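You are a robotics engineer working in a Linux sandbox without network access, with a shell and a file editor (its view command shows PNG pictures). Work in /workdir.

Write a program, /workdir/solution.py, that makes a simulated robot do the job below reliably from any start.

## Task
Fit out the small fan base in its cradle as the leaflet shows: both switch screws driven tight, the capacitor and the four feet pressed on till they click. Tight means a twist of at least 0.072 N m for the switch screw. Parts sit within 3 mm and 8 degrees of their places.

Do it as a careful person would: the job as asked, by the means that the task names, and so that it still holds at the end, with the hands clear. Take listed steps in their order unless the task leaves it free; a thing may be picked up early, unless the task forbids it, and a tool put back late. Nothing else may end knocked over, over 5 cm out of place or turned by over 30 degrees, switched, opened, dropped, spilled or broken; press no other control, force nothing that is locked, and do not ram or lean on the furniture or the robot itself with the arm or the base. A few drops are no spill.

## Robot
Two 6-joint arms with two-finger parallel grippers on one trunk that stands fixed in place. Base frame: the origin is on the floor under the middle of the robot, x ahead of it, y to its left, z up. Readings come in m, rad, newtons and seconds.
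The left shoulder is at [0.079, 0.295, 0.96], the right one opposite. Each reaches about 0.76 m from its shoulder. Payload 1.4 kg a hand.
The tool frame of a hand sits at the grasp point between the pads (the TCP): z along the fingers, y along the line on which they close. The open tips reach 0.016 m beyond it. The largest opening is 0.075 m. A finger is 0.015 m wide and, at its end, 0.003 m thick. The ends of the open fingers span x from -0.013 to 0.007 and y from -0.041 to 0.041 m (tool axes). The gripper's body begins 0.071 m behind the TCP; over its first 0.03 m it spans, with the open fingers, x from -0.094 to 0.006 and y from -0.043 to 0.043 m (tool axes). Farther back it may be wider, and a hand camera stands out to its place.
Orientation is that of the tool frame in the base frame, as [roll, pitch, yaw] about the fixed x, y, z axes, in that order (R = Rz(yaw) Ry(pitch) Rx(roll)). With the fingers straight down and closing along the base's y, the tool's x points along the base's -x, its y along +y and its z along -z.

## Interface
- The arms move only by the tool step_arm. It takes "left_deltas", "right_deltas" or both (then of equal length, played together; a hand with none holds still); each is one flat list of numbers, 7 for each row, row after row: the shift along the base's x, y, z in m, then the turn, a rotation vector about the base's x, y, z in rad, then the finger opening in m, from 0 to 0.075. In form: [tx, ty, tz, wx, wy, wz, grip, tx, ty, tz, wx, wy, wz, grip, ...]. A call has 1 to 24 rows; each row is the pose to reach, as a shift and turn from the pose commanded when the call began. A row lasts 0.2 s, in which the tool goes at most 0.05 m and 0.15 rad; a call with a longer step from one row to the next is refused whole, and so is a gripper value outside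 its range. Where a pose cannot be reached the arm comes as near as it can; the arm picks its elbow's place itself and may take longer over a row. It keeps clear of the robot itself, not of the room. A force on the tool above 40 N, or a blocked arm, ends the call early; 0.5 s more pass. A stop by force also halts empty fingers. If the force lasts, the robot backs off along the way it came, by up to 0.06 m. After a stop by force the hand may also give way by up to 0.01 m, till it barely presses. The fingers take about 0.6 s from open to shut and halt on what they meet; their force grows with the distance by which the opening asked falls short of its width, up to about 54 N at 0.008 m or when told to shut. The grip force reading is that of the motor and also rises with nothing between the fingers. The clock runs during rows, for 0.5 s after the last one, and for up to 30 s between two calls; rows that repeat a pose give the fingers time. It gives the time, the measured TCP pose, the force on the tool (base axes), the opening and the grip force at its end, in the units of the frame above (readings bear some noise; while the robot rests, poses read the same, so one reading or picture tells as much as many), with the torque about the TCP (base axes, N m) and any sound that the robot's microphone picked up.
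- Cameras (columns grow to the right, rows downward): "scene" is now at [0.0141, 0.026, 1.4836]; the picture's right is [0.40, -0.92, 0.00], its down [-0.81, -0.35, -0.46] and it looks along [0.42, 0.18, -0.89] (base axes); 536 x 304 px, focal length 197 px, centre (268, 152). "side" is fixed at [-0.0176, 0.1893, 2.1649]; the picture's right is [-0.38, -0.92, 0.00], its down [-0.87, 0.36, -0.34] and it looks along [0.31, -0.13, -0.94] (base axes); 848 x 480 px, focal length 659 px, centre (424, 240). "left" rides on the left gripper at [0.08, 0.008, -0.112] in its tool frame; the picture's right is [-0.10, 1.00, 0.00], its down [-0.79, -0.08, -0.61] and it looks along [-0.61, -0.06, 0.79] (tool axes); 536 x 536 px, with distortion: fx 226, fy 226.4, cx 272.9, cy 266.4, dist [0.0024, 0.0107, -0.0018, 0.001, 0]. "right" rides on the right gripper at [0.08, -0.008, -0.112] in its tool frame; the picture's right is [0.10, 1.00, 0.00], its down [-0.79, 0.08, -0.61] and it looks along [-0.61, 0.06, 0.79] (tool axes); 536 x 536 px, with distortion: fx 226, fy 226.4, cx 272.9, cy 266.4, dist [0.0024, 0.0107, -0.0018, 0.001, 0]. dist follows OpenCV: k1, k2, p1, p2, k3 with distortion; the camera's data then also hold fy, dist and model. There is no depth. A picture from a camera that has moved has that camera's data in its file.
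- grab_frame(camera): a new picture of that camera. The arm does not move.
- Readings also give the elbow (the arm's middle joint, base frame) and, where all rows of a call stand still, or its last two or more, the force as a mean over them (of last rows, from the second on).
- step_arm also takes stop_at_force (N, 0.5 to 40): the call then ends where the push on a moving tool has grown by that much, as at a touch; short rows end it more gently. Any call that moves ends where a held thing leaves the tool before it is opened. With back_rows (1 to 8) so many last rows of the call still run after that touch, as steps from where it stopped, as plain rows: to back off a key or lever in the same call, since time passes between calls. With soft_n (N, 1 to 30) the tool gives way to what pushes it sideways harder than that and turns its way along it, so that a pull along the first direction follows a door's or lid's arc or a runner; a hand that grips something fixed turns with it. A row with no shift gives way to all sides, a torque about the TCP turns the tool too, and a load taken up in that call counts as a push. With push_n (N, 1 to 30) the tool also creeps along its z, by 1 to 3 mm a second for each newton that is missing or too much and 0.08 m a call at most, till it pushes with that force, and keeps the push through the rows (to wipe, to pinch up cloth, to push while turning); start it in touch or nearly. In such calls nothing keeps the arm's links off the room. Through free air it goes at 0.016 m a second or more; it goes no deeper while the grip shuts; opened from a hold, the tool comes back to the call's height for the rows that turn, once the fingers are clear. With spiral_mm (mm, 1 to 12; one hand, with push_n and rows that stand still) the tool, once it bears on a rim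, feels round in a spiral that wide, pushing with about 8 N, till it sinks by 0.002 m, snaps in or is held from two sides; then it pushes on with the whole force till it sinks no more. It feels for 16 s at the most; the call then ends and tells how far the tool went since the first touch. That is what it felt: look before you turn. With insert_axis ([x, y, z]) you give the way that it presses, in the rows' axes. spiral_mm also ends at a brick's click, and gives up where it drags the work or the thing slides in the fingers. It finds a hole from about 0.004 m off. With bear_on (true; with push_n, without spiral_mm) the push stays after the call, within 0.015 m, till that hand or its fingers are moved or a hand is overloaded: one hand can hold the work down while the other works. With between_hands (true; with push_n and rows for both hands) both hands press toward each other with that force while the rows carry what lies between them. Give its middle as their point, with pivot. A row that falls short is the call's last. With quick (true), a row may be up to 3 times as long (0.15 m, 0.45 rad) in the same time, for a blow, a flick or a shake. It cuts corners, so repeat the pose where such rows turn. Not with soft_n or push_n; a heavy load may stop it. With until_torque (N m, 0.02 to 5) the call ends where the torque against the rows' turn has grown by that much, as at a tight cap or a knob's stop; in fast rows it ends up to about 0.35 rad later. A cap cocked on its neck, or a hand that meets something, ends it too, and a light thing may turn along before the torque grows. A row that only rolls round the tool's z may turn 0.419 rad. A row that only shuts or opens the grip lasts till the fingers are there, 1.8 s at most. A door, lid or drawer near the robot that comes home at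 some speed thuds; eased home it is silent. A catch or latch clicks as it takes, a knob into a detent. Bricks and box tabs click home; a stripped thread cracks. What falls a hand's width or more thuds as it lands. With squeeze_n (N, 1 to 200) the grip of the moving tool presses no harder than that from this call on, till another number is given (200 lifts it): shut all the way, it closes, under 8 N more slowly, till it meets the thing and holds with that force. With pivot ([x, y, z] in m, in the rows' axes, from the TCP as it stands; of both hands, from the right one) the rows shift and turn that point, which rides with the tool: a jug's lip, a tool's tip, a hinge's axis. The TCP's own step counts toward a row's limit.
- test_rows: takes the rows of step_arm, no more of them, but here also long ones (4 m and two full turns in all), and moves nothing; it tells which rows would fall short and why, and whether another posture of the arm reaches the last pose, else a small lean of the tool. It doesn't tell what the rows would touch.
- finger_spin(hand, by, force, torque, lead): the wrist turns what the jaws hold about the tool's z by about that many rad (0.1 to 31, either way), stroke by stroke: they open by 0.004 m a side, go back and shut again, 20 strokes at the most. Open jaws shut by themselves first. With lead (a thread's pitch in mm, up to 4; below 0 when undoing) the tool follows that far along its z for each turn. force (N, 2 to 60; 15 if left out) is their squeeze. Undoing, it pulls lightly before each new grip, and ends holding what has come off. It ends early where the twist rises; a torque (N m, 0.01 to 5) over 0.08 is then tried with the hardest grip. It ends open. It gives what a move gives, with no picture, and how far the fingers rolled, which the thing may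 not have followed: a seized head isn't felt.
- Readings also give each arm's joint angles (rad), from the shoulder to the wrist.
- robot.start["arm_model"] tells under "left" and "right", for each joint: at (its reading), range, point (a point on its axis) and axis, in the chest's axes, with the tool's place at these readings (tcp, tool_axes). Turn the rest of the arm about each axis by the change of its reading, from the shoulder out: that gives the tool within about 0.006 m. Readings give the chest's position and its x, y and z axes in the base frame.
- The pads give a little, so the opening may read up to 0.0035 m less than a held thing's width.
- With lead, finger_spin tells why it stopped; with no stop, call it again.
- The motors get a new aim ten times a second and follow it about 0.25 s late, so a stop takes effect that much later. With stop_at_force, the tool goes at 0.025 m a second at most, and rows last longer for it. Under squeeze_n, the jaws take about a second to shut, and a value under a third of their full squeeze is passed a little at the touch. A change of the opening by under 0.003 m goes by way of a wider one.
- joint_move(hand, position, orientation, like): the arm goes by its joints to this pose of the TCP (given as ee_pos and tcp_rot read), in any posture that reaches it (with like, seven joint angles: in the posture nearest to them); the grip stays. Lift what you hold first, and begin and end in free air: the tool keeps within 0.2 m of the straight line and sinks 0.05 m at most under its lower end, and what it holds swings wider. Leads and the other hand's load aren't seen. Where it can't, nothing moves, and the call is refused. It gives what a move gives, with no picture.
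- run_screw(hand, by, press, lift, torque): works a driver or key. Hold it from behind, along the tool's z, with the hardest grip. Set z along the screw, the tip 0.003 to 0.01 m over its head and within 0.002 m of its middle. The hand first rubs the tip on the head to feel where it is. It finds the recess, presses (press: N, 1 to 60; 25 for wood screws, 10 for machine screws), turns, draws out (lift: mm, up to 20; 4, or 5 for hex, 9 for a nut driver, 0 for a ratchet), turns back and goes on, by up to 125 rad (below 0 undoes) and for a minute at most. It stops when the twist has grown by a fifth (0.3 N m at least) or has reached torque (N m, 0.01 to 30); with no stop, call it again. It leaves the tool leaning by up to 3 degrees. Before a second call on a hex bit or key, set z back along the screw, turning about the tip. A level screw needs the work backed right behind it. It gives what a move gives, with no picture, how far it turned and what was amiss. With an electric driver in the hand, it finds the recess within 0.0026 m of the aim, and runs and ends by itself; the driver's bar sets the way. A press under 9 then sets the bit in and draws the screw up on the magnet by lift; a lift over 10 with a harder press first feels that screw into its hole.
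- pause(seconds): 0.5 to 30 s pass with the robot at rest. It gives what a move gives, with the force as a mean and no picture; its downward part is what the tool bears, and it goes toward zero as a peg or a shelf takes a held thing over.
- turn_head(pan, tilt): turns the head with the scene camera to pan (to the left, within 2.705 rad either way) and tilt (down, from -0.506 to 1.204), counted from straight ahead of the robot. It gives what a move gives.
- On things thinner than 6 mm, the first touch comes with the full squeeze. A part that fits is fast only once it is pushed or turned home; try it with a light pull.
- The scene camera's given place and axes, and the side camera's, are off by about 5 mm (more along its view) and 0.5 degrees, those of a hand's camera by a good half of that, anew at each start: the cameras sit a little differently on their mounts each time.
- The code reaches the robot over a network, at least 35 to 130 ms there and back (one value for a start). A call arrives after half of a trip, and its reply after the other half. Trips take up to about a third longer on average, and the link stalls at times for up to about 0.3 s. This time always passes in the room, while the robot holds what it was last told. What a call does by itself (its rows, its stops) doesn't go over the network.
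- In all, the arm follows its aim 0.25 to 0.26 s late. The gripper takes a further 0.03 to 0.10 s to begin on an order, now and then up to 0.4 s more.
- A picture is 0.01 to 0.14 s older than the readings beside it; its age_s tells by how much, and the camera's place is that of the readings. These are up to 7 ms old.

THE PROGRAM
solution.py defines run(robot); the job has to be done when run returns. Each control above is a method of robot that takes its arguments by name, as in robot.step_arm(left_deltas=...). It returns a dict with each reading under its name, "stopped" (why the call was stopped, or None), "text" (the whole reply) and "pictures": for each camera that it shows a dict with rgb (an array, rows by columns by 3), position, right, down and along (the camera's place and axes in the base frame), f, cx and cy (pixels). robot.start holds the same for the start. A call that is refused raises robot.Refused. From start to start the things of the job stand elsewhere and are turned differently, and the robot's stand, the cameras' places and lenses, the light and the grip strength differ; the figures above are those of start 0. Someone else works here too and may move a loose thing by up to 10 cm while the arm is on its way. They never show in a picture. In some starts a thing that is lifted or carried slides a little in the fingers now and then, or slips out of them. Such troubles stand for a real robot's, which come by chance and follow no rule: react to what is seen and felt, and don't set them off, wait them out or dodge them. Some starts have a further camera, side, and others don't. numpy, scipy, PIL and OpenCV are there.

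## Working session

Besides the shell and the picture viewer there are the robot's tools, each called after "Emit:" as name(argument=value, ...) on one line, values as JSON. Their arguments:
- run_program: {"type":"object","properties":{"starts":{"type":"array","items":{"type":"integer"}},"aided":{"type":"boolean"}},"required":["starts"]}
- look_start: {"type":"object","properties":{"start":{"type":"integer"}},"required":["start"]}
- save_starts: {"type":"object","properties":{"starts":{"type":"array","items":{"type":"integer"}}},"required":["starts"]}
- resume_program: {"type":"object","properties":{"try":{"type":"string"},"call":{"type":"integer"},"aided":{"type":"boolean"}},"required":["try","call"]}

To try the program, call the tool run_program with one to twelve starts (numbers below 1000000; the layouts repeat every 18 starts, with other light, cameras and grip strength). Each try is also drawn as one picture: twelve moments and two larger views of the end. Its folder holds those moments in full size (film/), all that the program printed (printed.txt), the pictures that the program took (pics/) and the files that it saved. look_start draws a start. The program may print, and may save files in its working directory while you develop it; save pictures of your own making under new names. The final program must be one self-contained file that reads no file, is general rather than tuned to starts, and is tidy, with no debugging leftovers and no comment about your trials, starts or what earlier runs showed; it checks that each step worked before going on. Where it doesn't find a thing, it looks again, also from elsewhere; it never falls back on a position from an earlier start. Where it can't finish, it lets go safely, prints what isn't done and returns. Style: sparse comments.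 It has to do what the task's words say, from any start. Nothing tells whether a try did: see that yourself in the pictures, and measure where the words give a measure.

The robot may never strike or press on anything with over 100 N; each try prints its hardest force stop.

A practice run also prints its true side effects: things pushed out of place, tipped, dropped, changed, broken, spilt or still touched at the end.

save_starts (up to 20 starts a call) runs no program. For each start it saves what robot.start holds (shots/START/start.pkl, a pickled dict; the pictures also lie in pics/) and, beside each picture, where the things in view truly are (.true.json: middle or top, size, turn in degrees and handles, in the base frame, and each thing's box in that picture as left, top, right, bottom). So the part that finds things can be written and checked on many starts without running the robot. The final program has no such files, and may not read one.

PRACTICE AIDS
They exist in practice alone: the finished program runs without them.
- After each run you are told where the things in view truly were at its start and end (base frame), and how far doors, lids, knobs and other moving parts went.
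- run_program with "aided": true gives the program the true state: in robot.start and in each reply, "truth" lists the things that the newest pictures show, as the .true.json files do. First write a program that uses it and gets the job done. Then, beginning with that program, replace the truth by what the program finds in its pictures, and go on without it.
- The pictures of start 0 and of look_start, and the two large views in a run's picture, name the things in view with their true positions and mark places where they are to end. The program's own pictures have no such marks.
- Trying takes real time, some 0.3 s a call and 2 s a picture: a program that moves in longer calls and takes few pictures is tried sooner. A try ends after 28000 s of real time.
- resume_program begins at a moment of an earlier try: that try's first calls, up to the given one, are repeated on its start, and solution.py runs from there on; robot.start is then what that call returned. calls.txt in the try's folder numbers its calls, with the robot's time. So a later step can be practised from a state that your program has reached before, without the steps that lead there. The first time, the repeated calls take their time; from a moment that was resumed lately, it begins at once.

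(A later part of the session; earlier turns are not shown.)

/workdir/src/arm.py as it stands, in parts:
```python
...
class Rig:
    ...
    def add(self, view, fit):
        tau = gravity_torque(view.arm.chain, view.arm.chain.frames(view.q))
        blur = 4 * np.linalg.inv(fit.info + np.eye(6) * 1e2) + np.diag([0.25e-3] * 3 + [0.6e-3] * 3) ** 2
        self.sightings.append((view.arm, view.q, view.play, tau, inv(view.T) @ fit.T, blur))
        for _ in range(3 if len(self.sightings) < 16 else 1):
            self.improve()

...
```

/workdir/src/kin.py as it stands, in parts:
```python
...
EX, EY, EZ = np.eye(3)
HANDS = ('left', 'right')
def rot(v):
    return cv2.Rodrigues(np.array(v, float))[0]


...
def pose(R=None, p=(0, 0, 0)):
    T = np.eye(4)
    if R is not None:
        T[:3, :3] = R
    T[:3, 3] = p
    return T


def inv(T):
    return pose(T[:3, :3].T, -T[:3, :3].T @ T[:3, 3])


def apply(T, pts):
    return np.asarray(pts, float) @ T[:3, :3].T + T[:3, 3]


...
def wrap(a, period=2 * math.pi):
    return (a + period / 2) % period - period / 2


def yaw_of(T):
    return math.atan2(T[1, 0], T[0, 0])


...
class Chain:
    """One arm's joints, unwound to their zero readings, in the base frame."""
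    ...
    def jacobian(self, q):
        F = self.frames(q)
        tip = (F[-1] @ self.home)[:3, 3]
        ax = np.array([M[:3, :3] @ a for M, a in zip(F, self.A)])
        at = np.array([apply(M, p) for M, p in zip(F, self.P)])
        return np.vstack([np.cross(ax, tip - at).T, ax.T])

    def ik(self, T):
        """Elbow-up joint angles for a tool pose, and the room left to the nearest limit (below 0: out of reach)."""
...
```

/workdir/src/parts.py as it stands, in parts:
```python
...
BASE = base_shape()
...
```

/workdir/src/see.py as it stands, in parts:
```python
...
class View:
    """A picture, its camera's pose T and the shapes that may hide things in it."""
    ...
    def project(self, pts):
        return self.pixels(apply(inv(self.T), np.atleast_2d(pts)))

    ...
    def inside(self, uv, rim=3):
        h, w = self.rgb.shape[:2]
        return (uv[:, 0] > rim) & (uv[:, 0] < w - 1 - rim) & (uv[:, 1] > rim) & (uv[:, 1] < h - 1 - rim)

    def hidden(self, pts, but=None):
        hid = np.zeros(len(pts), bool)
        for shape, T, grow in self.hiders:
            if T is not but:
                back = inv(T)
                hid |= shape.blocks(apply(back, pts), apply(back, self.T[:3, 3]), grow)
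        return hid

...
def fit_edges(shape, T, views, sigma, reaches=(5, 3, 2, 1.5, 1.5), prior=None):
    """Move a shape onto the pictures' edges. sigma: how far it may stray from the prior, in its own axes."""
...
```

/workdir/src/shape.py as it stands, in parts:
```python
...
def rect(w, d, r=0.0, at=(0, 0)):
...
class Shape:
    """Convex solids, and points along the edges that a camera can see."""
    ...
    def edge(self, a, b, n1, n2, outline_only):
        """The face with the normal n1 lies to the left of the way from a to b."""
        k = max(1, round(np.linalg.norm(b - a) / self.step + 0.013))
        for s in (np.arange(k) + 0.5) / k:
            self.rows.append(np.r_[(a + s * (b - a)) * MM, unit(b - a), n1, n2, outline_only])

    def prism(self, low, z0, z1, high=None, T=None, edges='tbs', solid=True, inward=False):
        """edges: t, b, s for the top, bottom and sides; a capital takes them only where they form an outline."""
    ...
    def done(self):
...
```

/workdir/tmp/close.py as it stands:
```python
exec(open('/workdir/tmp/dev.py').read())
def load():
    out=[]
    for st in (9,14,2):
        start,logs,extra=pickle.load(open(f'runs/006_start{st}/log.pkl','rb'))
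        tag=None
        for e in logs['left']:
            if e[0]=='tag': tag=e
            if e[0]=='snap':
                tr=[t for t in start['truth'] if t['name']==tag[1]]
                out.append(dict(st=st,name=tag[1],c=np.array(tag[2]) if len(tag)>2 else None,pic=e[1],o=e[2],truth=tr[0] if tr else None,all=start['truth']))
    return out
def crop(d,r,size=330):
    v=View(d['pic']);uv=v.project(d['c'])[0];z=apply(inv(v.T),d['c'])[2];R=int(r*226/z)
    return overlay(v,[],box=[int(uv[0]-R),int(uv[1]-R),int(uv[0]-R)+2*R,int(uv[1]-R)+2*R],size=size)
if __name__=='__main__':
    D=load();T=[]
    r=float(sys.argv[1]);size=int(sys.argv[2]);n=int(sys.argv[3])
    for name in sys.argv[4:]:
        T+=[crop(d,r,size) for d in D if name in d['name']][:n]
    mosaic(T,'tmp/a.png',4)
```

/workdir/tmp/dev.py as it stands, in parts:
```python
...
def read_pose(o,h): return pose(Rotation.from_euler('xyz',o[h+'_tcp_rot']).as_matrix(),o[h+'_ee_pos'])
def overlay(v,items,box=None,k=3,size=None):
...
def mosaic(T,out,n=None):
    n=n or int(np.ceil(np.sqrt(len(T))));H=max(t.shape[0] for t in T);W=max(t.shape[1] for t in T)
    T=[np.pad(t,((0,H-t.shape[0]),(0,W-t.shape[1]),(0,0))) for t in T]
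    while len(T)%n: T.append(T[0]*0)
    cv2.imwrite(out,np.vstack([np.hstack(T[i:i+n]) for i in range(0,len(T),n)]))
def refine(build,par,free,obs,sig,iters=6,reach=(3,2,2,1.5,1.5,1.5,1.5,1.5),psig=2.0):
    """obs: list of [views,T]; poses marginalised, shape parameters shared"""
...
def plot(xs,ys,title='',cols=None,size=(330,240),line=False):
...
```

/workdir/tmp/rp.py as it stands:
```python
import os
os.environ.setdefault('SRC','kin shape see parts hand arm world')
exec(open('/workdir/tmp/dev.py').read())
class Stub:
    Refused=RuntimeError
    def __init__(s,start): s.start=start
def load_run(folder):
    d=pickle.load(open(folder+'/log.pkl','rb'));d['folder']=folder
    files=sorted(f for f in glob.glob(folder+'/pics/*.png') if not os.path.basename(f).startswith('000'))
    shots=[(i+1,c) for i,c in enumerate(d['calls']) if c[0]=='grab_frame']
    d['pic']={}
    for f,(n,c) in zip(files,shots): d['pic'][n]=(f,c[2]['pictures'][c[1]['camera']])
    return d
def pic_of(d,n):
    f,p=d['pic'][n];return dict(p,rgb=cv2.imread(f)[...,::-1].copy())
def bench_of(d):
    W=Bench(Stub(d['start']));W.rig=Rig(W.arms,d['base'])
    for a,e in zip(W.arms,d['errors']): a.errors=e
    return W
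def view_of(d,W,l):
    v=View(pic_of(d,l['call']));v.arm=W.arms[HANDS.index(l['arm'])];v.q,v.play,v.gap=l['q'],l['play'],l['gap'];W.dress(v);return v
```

View /workdir/tmp/a.png

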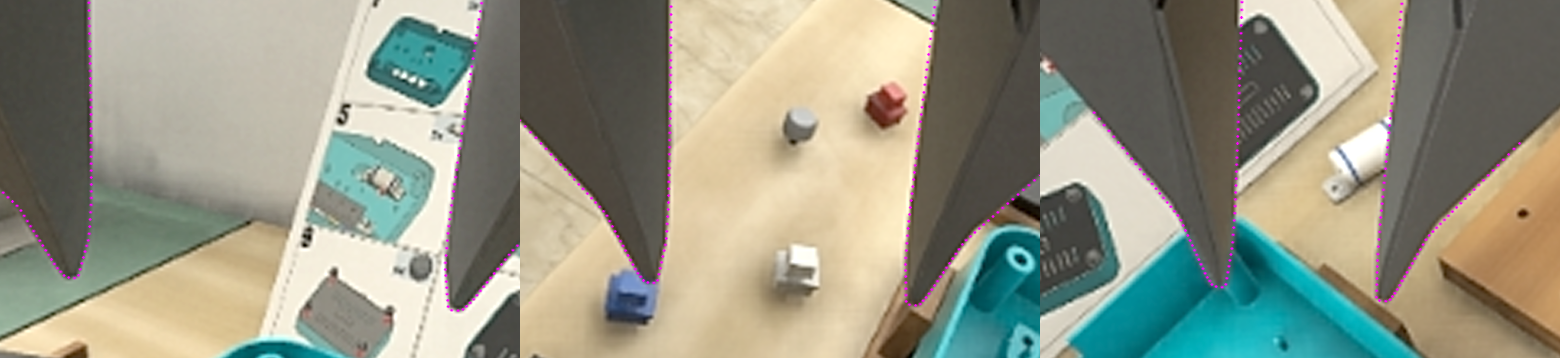

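```bash
cd /workdir
cat > tmp/t.py <<'E'
exec(open('/workdir/tmp/rp.py').read())
X=[];Y=[]
for f in sorted(glob.glob('runs/00[89]_start*')):
    d=load_run(f)
    for h in HANDS:
        C=Chain(d['start'],h);sent=None;n=0
        for k,kw,o in d['calls']:
            if k=='joint_move' and kw['hand']==h:
                sent=pose(Rotation.from_euler('xyz',kw['orientation']).as_matrix(),kw['position'])
            if k=='step_arm' and h+'_deltas' in kw and sent is not None:
                r=kw[h+'_deltas'][-7:];sent=pose(rot(r[3:6])@sent[:3,:3],sent[:3,3]+r[:3])
                q=C.ik(read_pose(o,h))[0];qc=C.ik(sent)[0]
                F=np.r_[o.get(h+'_mean force',o[h+'_wrist_force']),o[h+'_ft_torque']]
                X.append(qc-q);Y.append(C.jacobian(q).T@F)
X=np.array(X);Y=np.array(Y)
for j in range(6):
    ok=abs(X[:,j])<0.06
    a=np.polyfit(X[ok,j],Y[ok,j],1);print(j,a,np.std(Y[ok,j]-np.polyval(a,X[ok,j])),X[ok,j].std())
mosaic([plot(X[:,j].clip(-.06,.06),Y[:,j],str(j)) for j in range(6)],'tmp/a.png',3)
E
python tmp/t.py
```

```text
0 [-24.99   0.03] 0.4040069073379192 0.005442508631020907
1 [33.11  0.28] 0.7388720726489358 0.025182530183311812
2 [-90.62  -0.09] 1.4231337056047604 0.018997579900494117
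3 [24.41  0.21] 1.8891432413376423 0.017462144821070204
4 [-2.73 -0.02] 0.13815116214908083 0.012162287479957653
5 [-3.38  0.02] 0.2813438622368558 0.019817672455379545
```

View /workdir/tmp/a.png

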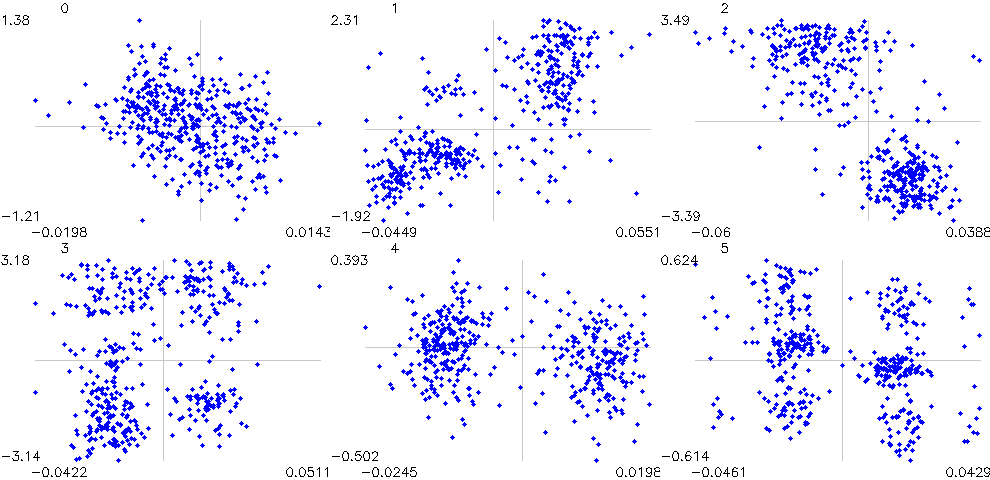

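```bash
cd /workdir && cat > tmp/t.py <<'E'
exec(open('/workdir/tmp/close.py').read())
D=load()
print([(d['st'],d['name']) for d in D])
print(sorted({(t['name'],tuple(t.get('size',()))) for d in D for t in d['all']}))
T=[crop(d,0.09,400) for d in D if 'driver' in d['name'] or 'block' in d['name'] and 'terminal' not in d['name']]
mosaic(T,'tmp/a.png',4)
E
python tmp/t.py; grep -n -i -A12 driver tmp/fitparts.py | head -40
```

```text
45:def driver(p):
46-    s=Shape(2).prism(disc(p['s'],n=12),44,p['z0'],edges='S').prism(disc(p['d0'],n=16),p['z0'],p['z1'],disc(p['D'],n=16),edges='BST').prism(disc(p['D'],n=16),p['z1'],p['z2'],edges='BST').prism(disc(p['D'],n=16),p['z2'],p['z3'],disc(p['d3'],n=16),edges='tS')
47-    return s.done()
48-M={'key':(key,dict(bw=20,bd=16,z1=12.5,z2=14.5,fd=19,sw=14,sd=12,z3=26)),
49-'piano switch':(switch,dict(w=28,l=92,z0=0,z1=16,ew=18,r=3,ez=3,d1=5.8,y1=61,d2=4.6,y2=51)),
50-'weight':(weight,dict(w=34,r=4,h=18,d=4.6,y=12)),
51-'terminal':(terminal,dict(w=16,r=2,h=13,d=4.4,y=8,dd=3.4,dx=4.5,dy=12.5,dz=14)),
52-'grommet':(grommet,dict(w=13,g=3.6,h=15,c=14)),
53-'capacitor':(capacitor,dict(w=20,r=4,t=3,z=15,D=24,l=20,l2=21,D2=22,d=4.6,y=27,b1=13.5,b2=16)),
54-'foot':(foot,dict(s=5.8,z1=11,z2=20,z3=24,d=17)),
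55-'screw':(screw,dict(s=4,z1=12,z2=14.5,D=9,d=7)),
56-'vented':(plate,dict(w=143,r=22,t=3,hw=10,hl=40,hz=12,d=6.6,x=56,y=81))}
57-if __name__=='__main__':Traceback (most recent call last):
  File "/workdir/tmp/t.py", line 1, in <module>
    exec(open('/workdir/tmp/close.py').read())
    ~~~~^^^^^^^^^^^^^^^^^^^^^^^^^^^^^^^^^^^^^^
  File "<string>", line 18, in <module>
IndexError: list index out of range
```

View /workdir/tmp/a.png

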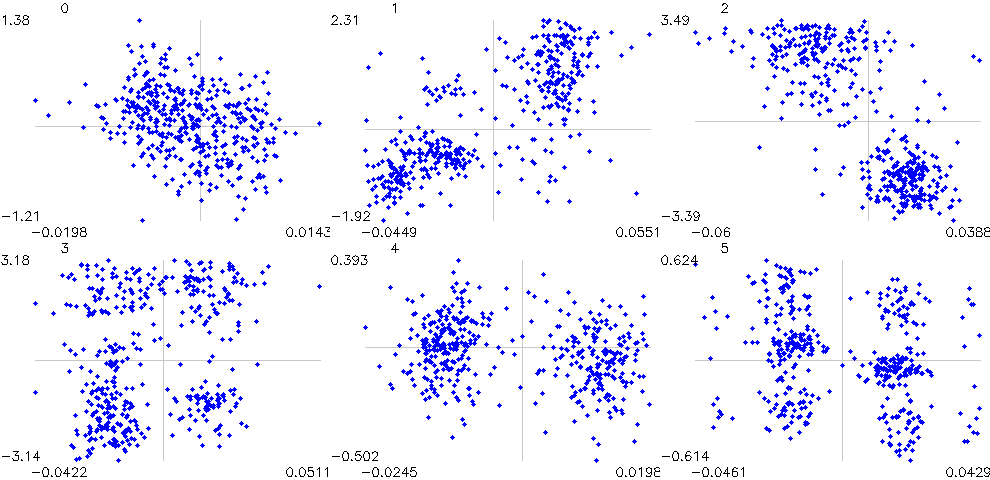

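```bash
cd /workdir && cat > tmp/t.py <<'E'
exec(open('/workdir/tmp/rp.py').read())
T=[]
names=set()
for st in (6,9,11,14):
    d=load_run(glob.glob(f'runs/00[89]_start{st}')[0]);W=bench_of(d)
    for l in d['log']:
        for t in l['truth'] or []: names.add((t['name'],tuple(t.get('size',()))))
    best=[]
    for l in d['log']:
        v=view_of(d,W,l);c=apply(W.base,(0.03,-0.27,0.04));X=apply(inv(v.T),c);uv=v.project(c)[0]
        if X[2]>0 and v.inside(uv[None],70)[0] and not v.hidden(c[None])[0]: best.append((np.linalg.norm(X),len(best),v,uv,X[2]))
    for _,_,v,uv,z in sorted(best)[:2]:
        R=int(0.16*226/z);T.append(overlay(v,[],box=[int(uv[0]-R),int(uv[1]-R),int(uv[0]-R)+2*R,int(uv[1]-R)+2*R],size=400))
mosaic(T,'tmp/a.png',4)
print(sorted(names))
E
python tmp/t.py
```

```text
[('ballast weight', (0.044, 0.034, 0.018)), ('blue piano key', (0.019, 0.023, 0.026)), ('brass thumb nut', (0.018, 0.018, 0.01)), ('bulb holder', (0.048, 0.044, 0.046)), ('capacitor socket', (0.074, 0.044, 0.027)), ('cord grommet', (0.022, 0.013, 0.015)), ('leaflet', (0.42, 0.193, 0.265)), ('parts block', (0.135, 0.08, 0.02)), ('piano switch', (0.138, 0.028, 0.022)), ('plate rest', (0.1, 0.16, 0.012)), ('push-in foot', (0.02, 0.02, 0.024)), ('red piano key', (0.019, 0.023, 0.026)), ('run capacitor', (0.064, 0.024, 0.027)), ('small fan base', (0.2, 0.15, 0.066)), ('switch screw', (0.009, 0.009, 0.016)), ('terminal block', (0.032, 0.016, 0.014)), ('tool block', (0.06, 0.06, 0.046)), ('vented base plate', (0.193, 0.143, 0.012)), ('white piano key', (0.019, 0.023, 0.026)), ('yellow cross screwdriver', (0.024, 0.024, 0.131)), ('yellow piano key', (0.019, 0.023, 0.026))]
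```

View /workdir/tmp/a.png

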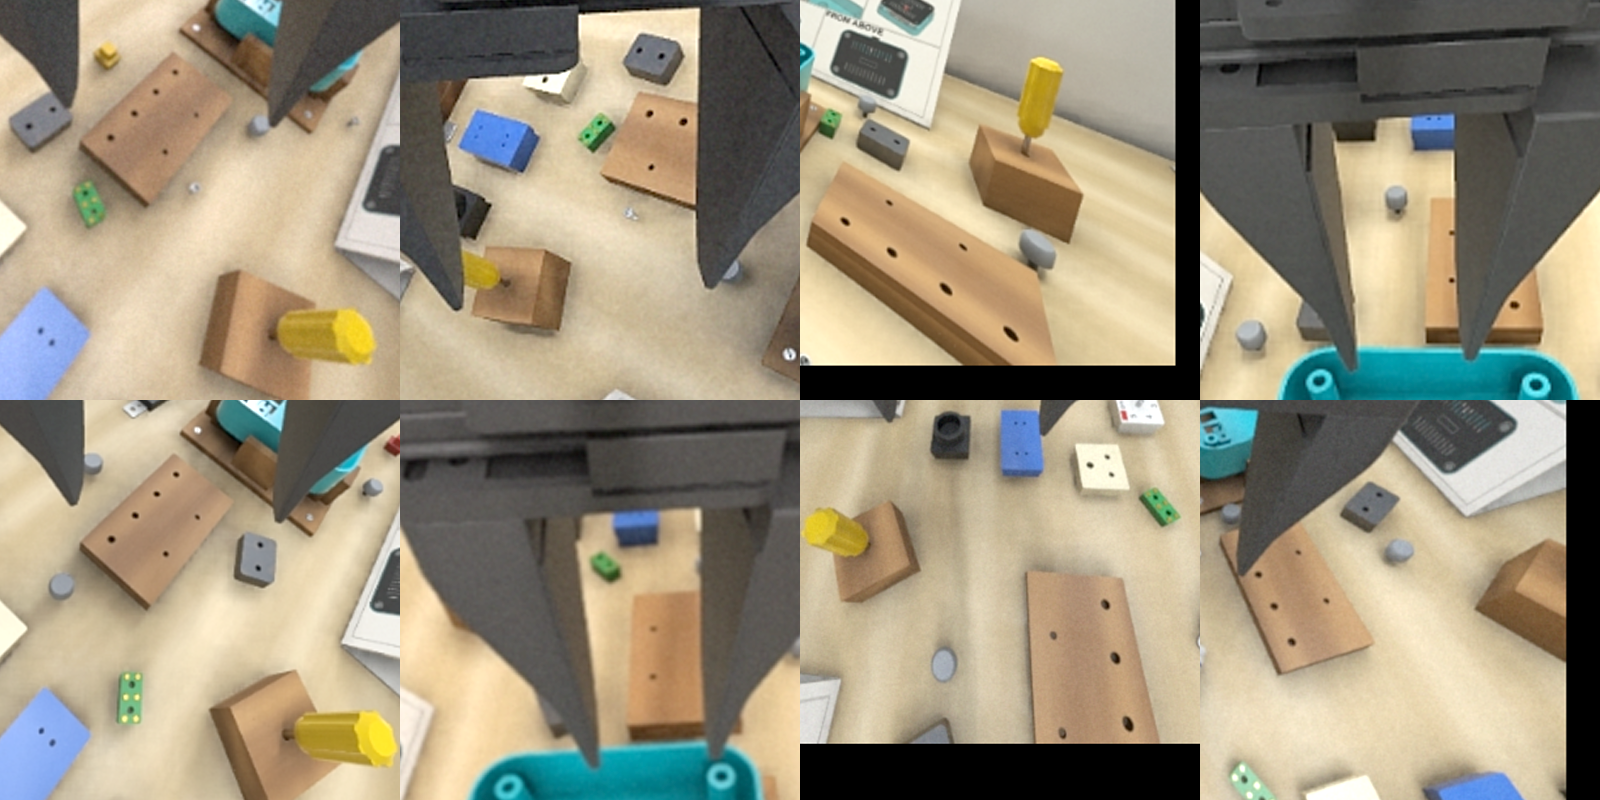

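```bash
cd /workdir && cat > tmp/truths.py <<'E'
exec(open('/workdir/tmp/rp.py').read())
RUNS={int(f.split('start')[1]):f for f in glob.glob('/workdir/runs/00[89]_start*')}
def truths(d,st):
    out=[]
    L=[t for l in d['log'] for t in (l['truth'] or [])]+list(d['start'].get('truth') or [])+[t for c in d['calls'] for t in (c[2].get('truth') or [])]
    for t in L:
        if 'centre' in t and not any(o['name']==t['name'] and np.linalg.norm(np.subtract(o['centre'],t['centre']))<0.006 for o in out): out.append(t)
    return out
if __name__=='__main__':
  allt={}
  for st in range(18):
    d=load_run(RUNS[st]);T=truths(d,st);allt[st]=T
    b=[t for t in T if t['name']=='small fan base']
    if st==0: print(T[0],b)
    B=d['base'];s=''
    for t in T:
        if t['name'] in('leaflet','plate rest','parts block','tool block','small fan base','vented base plate','yellow cross screwdriver'):
            p=apply(inv(B),t['centre'])*1e3;s+=f" {t['name'][:7]}({p[0]:.0f},{p[1]:.0f},{wrap(math.radians(t.get('turn',t.get('yaw',0))+90)-yaw_of(B),math.pi)*57.3:.0f})"
    print(st,len(T),sum('foot' in t['name'] for t in T),sum('screw' == t['name'][-5:] for t in T),s)
  pickle.dump(allt,open('tmp/truths.pkl','wb'))
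E
python tmp/truths.py
cat > tmp/t.py <<'E'
__name__='x'
exec(open('/workdir/tmp/truths.py').read())
T=[]
for st in (6,9,11,14):
    d=load_run(RUNS[st]);W=bench_of(d);best=[]
    for l in d['log']:
        v=view_of(d,W,l);c=apply(W.base,(0,0,0.03));X=apply(inv(v.T),c);uv=v.project(c)[0]
        if l['tag']=='survey' and X[2]>0 and v.inside(uv[None],70)[0]: best.append((v.T[2,3],len(best),v,uv,X[2]))
    for _,_,v,uv,z in sorted(best)[:2]:
        R=int(0.17*226/z);T.append(overlay(v,[],box=[int(uv[0]-R),int(uv[1]-R),int(uv[0]-R)+2*R,int(uv[1]-R)+2*R],size=400))
mosaic(T,'tmp/a.png',4)
E
python tmp/t.py
```

```text
{'name': 'white piano key', 'centre': [0.444, 0.33, 0.753], 'size': [0.019, 0.023, 0.026], 'yaw': -173.0, 'tilt': 0, 'foot_top_z': [0.74, 0.766]} [{'name': 'small fan base', 'centre': [0.565, 0.14, 0.787], 'size': [0.2, 0.15, 0.066], 'yaw': -90.0, 'tilt': 0, 'foot_top_z': [0.754, 0.82]}]
0 22 4 2  vented (10,279,21) small f(3,-3,-0) plate r(13,222,-0) leaflet(260,-31,-1) yellow (105,-302,1)
1 20 4 2  vented (-17,294,13) small f(5,5,1) parts b(-28,-221,1) yellow (65,-275,5)
2 21 4 2  vented (9,290,-68) small f(-2,4,0) plate r(7,228,0) leaflet(258,-3,0) parts b(-37,-221,0)
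3 19 4 2  vented (-37,313,34) small f(-10,6,1) parts b(-42,-220,1)
4 18 4 2  vented (19,239,-87) small f(-13,14,2) parts b(-42,-212,2)
5 20 4 2  vented (18,282,-14) small f(2,-2,-0) parts b(-33,-227,-0) yellow (117,-314,-26)
6 23 4 2  vented (48,294,3) small f(1,-11,-2) plate r(17,214,-2) parts b(-40,-235,-2) yellow (114,-323,16)
7 22 4 2  vented (31,253,-15) small f(10,-4,-1) parts b(-19,-252,-5) yellow (134,-279,-26) plate r(22,221,-1)
8 21 4 2  vented (47,226,8) small f(1,6,1) parts b(-31,-220,1) yellow (140,-296,13)
9 22 4 2  vented (33,298,61) small f(10,-5,0) plate r(19,220,0) leaflet(270,-12,0) parts b(-24,-231,0)
10 21 4 2  vented (29,281,15) small f(-10,8,1) parts b(-42,-218,1) yellow (93,-289,-12)
11 20 4 2  vented (4,269,18) small f(-5,9,1) parts b(-36,-217,1) yellow (130,-292,-28)
12 23 4 2  vented (7,317,4) small f(-8,6,1) plate r(-1,231,1) leaflet(244,53,-2) yellow (71,-224,-16) parts b(-39,-220,1)
13 24 4 2  vented (-3,261,-80) small f(7,6,1) plate r(14,231,1) parts b(-25,-220,1) yellow (166,-266,-2)
14 27 4 2  vented (47,232,89) small f(13,-3,-1) parts b(-24,-228,-1) yellow (155,-304,28) leaflet(267,-6,-1) tool bl(155,-305,28)
15 22 4 2  vented (22,241,81) small f(-1,-1,0) parts b(-36,-226,0) yellow (75,-317,14)
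16 22 4 2  vented (2,313,-7) small f(-13,3,1) plate r(39,222,-0) leaflet(241,5,1) yellow (54,-316,34)
17 21 4 2  vented (42,234,-24) small f(4,-3,-0) yellow (98,-321,8) plate r(15,222,-0)
```

View /workdir/tmp/a.png

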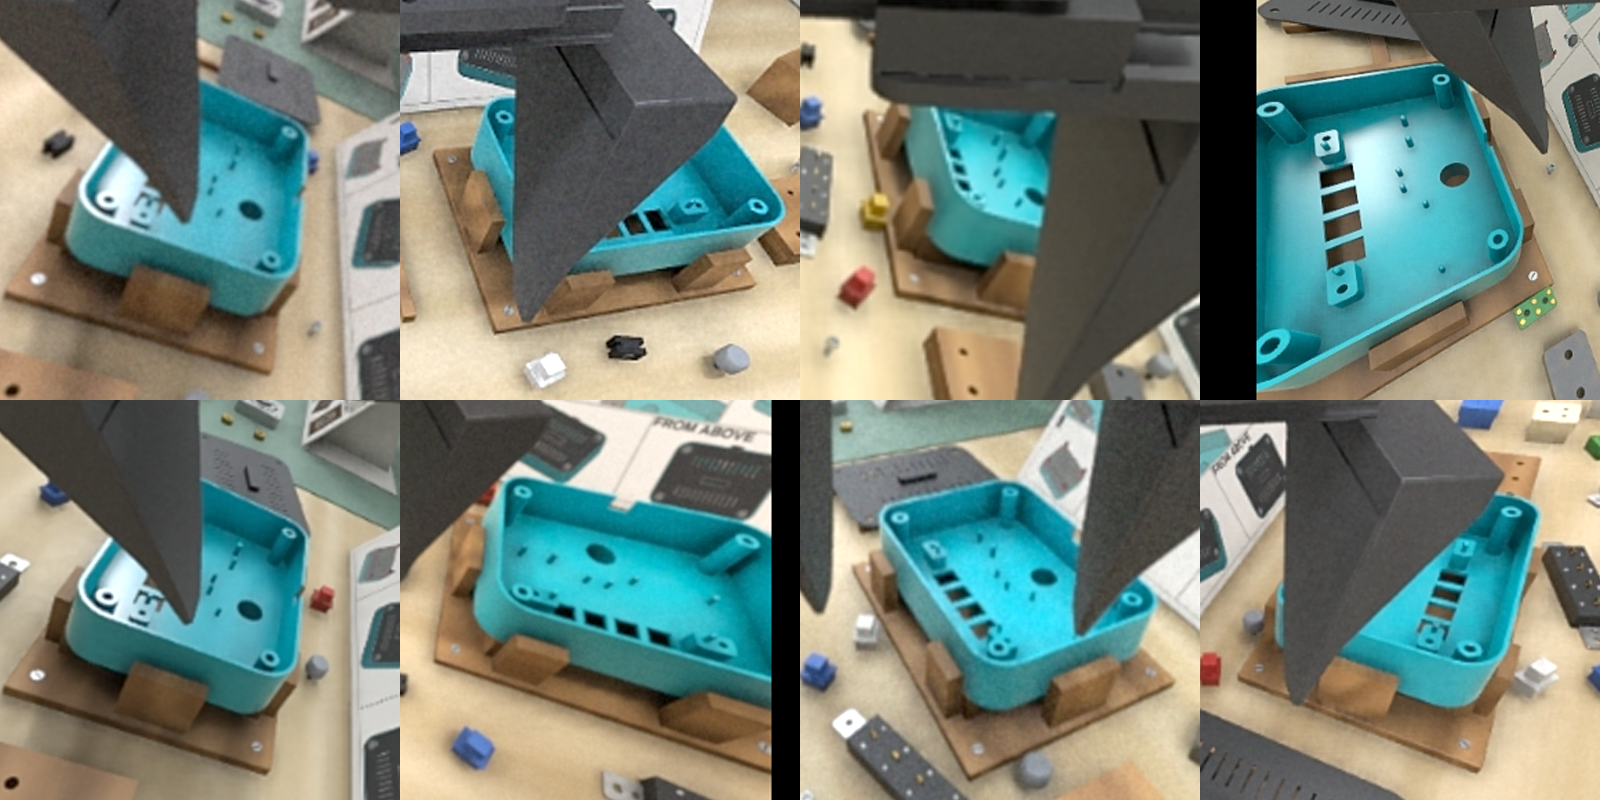

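```bash
cd /workdir && cat > tmp/fitcradle.py <<'E'
__name__='x'
exec(open('/workdir/tmp/truths.py').read())
obs=[];obs2=[]
for st in (1,6,8,9,11,14,15):
    d=load_run(RUNS[st]);W=bench_of(d)
    for l in d['log']:
        if l['share']<0.7: continue
        v=view_of(d,W,l);f=fit_edges(BASE,W.base,[v],[0.006]*3+[0.02]*3,(5,4,3,2,1.5,1.5))
        if f.share<0.7: continue
        v.T=inv(f.T)@v.T;v.hiders=[(s,inv(f.T)@T,g) for s,T,g in v.hiders]
        import copy;v2=copy.copy(v);obs2.append([[v2],np.eye(4)])
        v.hiders=v.hiders+[(BASE,np.eye(4),0.0005)];obs.append([[v],np.eye(4)])
print(len(obs))
def cradle(p):
    s=Shape(3).prism(rect(p['W'],p['L']),0,p['t'],edges='tS')
    for k in (-1,1):
        s.prism(rect(p['a'],p['th'],0,(0,k*(p['y']-p['th']/2))),p['t'],p['h'],edges='ts')
        for j in (-1,1): s.prism(rect(p['th'],p['b'],0,(k*(p['x']-p['th']/2),j*p['yb'])),p['t'],p['h'],edges='ts')
    return s.done()
par=dict(W=200,L=260,t=8,a=60,th=10,y=111,h=52,b=40,x=86,yb=55)
par=refine(cradle,par,list(par),obs,np.array([1e-4]*6),iters=10,reach=(8,8,6,6,4,4,3,2,1.5,1.5),psig=10)
S=cradle(par)
def notch(p):
    s=Shape(1.5)
    w=p['w']/2
    for x,n in ((72.3,-EX),(75,EX)):
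        s.edge(np.array([x,-w,p['z']]),np.array([x,w,p['z']]),EZ,n,False)
        s.edge(np.array([x,w,p['z']]),np.array([x,w,80]),-EY,n,False)
        s.edge(np.array([x,-w,p['z']]),np.array([x,-w,80]),EY,n,False)
    s.prism(rect(2.7,60,0,(73.65,0)),40,p['z'],edges='').prism(rect(2.7,30,0,(73.65,w+15)),40,80,edges='').prism(rect(2.7,30,0,(73.65,-w-15)),40,80,edges='')
    return s.done()
q=refine(notch,dict(w=15,z=70),['w','z'],obs2,np.array([1e-4]*6),iters=6,reach=(3,3,2,1.5,1.5,1.5),psig=10)
T=[overlay(o[0][0],[(S,np.eye(4))],size=400) for o in obs[3::9][:4]]+[overlay(o[0][0],[(notch(q),np.eye(4))],size=400) for o in obs2[0::11][:4]]
mosaic(T,'tmp/a.png',4)
E
python tmp/fitcradle.py
```

```text
99
rms,share [0.26 0.66] W=184.88(0.03) L=237.15(0.04) t=3.02(0.05) a=50.20(0.06) th=10.08(0.02) y=112.49(0.02) h=53.97(0.03) b=34.13(0.03) x=87.52(0.01) yb=57.92(0.02)
rms,share [0.33 0.7 ] w=15.41(0.05) z=66.44(0.06)
```

View /workdir/tmp/a.png

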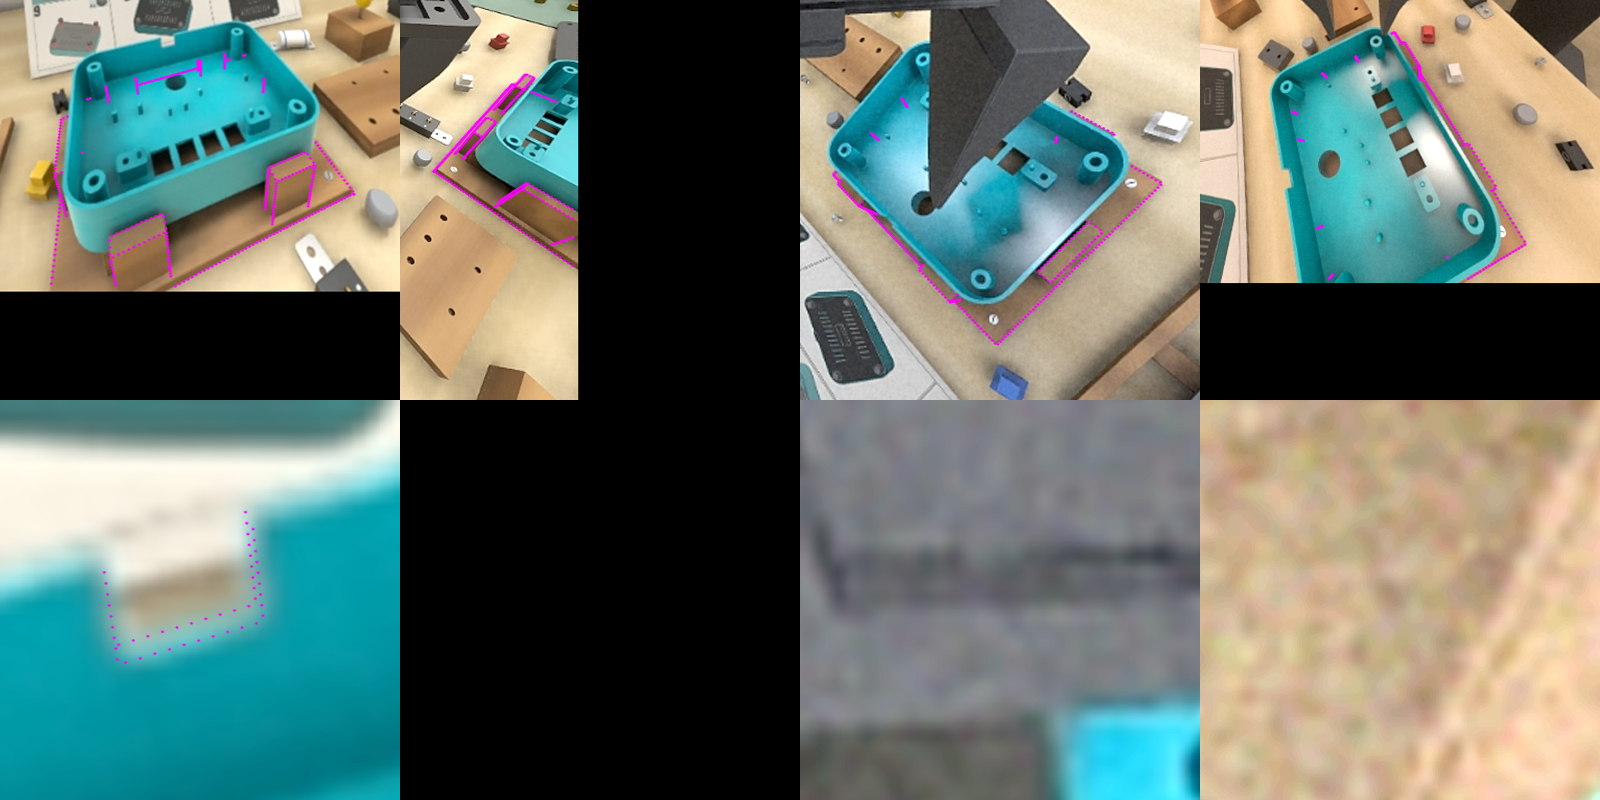

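```bash
cd /workdir && cat > tmp/t.py <<'E'
__name__='x'
exec(open('/workdir/tmp/close.py').read())
D=load()
T=[crop(d,0.02,300) for d in D if 'grommet' in d['name']][:5]+[crop(d,0.13,300) for d in D if 'vented' in d['name']][:5]
T+=[crop(d,0.08,300) for d in D if 'driver' in d['name']][:5]
mosaic(T,'tmp/a.png',5)
E
python tmp/t.py
```

```text
(no output)
```

View /workdir/tmp/a.png

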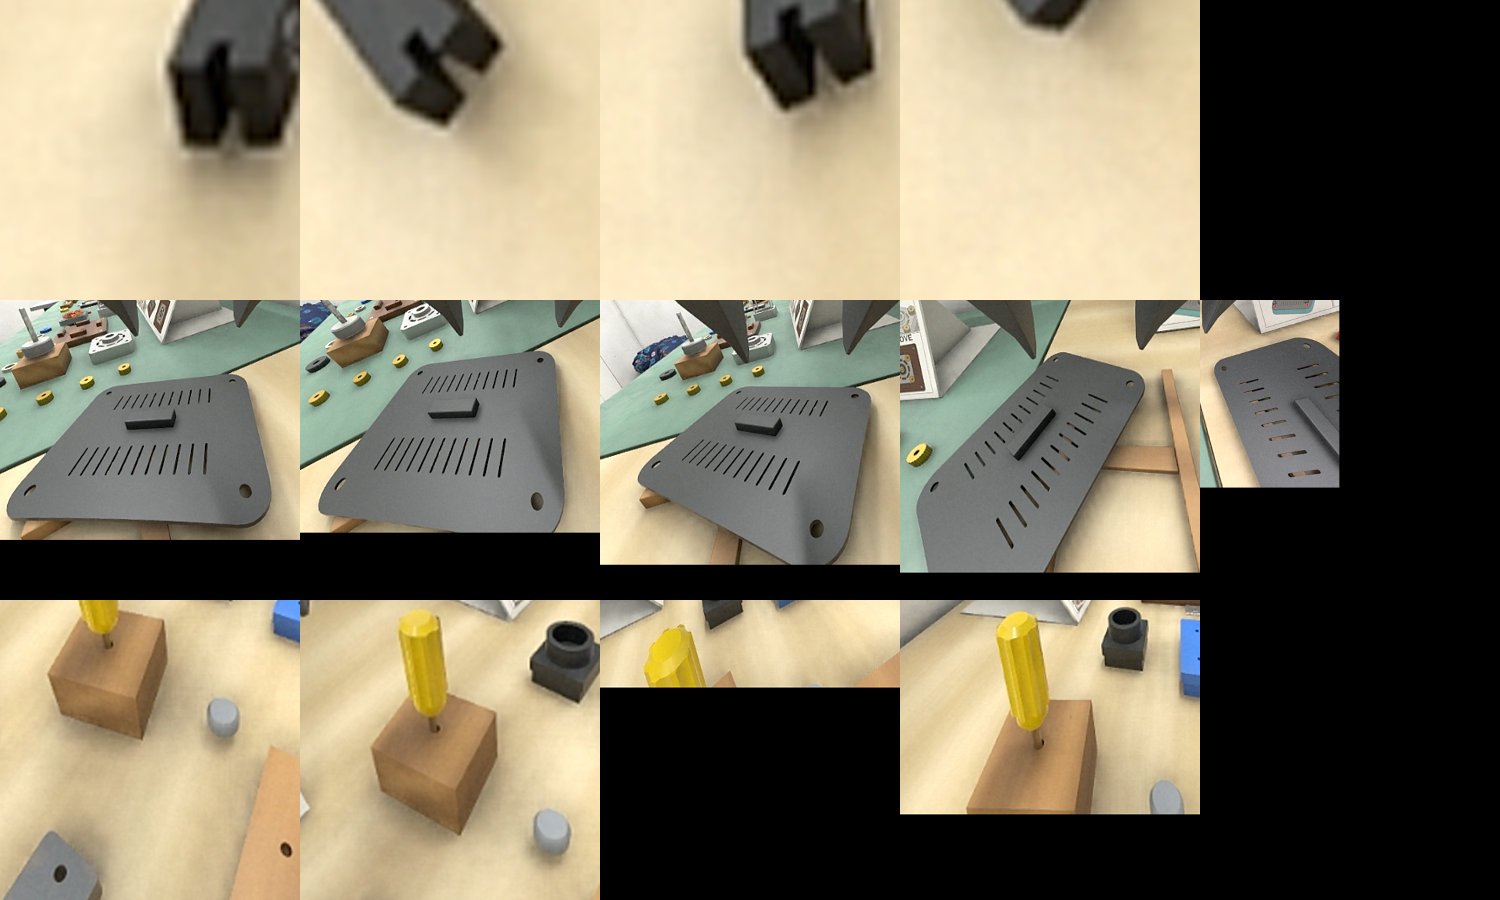

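```bash
cd /workdir && cat > tmp/t.py <<'E'
__name__='x'
exec(open('/workdir/tmp/close.py').read())
D=load()
def crop2(d,r,size):
    v=View(d['pic']);uv=v.project(d['c']+[0,0,0])[0];z=apply(inv(v.T),d['c'])[2];R=int(r*226/z)
    return overlay(v,[],box=[int(uv[0]-R),int(uv[1]-R+10),int(uv[0]-R)+2*R,int(uv[1]-R+10)+2*R],size=size)
T=[crop2(d,0.08,390) for d in D if 'piano switch' in d['name']][1::3][:4]+[crop2(d,0.045,390) for d in D if 'run cap' in d['name']][1::4][:2]+[crop2(d,0.035,390) for d in D if 'terminal' in d['name']][1::4][:1]+[crop2(d,0.035,390) for d in D if 'weight' in d['name']][1::4][:1]
mosaic(T,'tmp/a.png',4)
c=Chain(pickle.load(open('shots/0/start.pkl','rb')),'left');print(c.A,c.P*1e3,c.home)
c=Chain(pickle.load(open('shots/0/start.pkl','rb')),'right');print(c.A)
E
python tmp/t.py
```

```text
[[ 0.  0. -1.]
 [-0.  1.  0.]
 [-0.  1. -0.]
 [-0.  1.  0.]
 [-1. -0.  0.]
 [-0.  1.  0.]] [[  60.  300.  919.]
 [  80.  300.  960.]
 [  80.  300. 1224.]
 [  20.  300. 1469.]
 [ -19.  300. 1543.]
 [  20.  265. 1543.]] [[ 1.    0.    0.    0.06]
 [ 0.   -0.   -1.    0.13]
 [-0.    1.   -0.    1.54]
 [ 0.    0.    0.    1.  ]]
[[ 0.  0.  1.]
 [ 0.  1.  0.]
 [ 0.  1. -0.]
 [ 0.  1. -0.]
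 [ 1. -0. -0.]
 [ 0.  1. -0.]]
```

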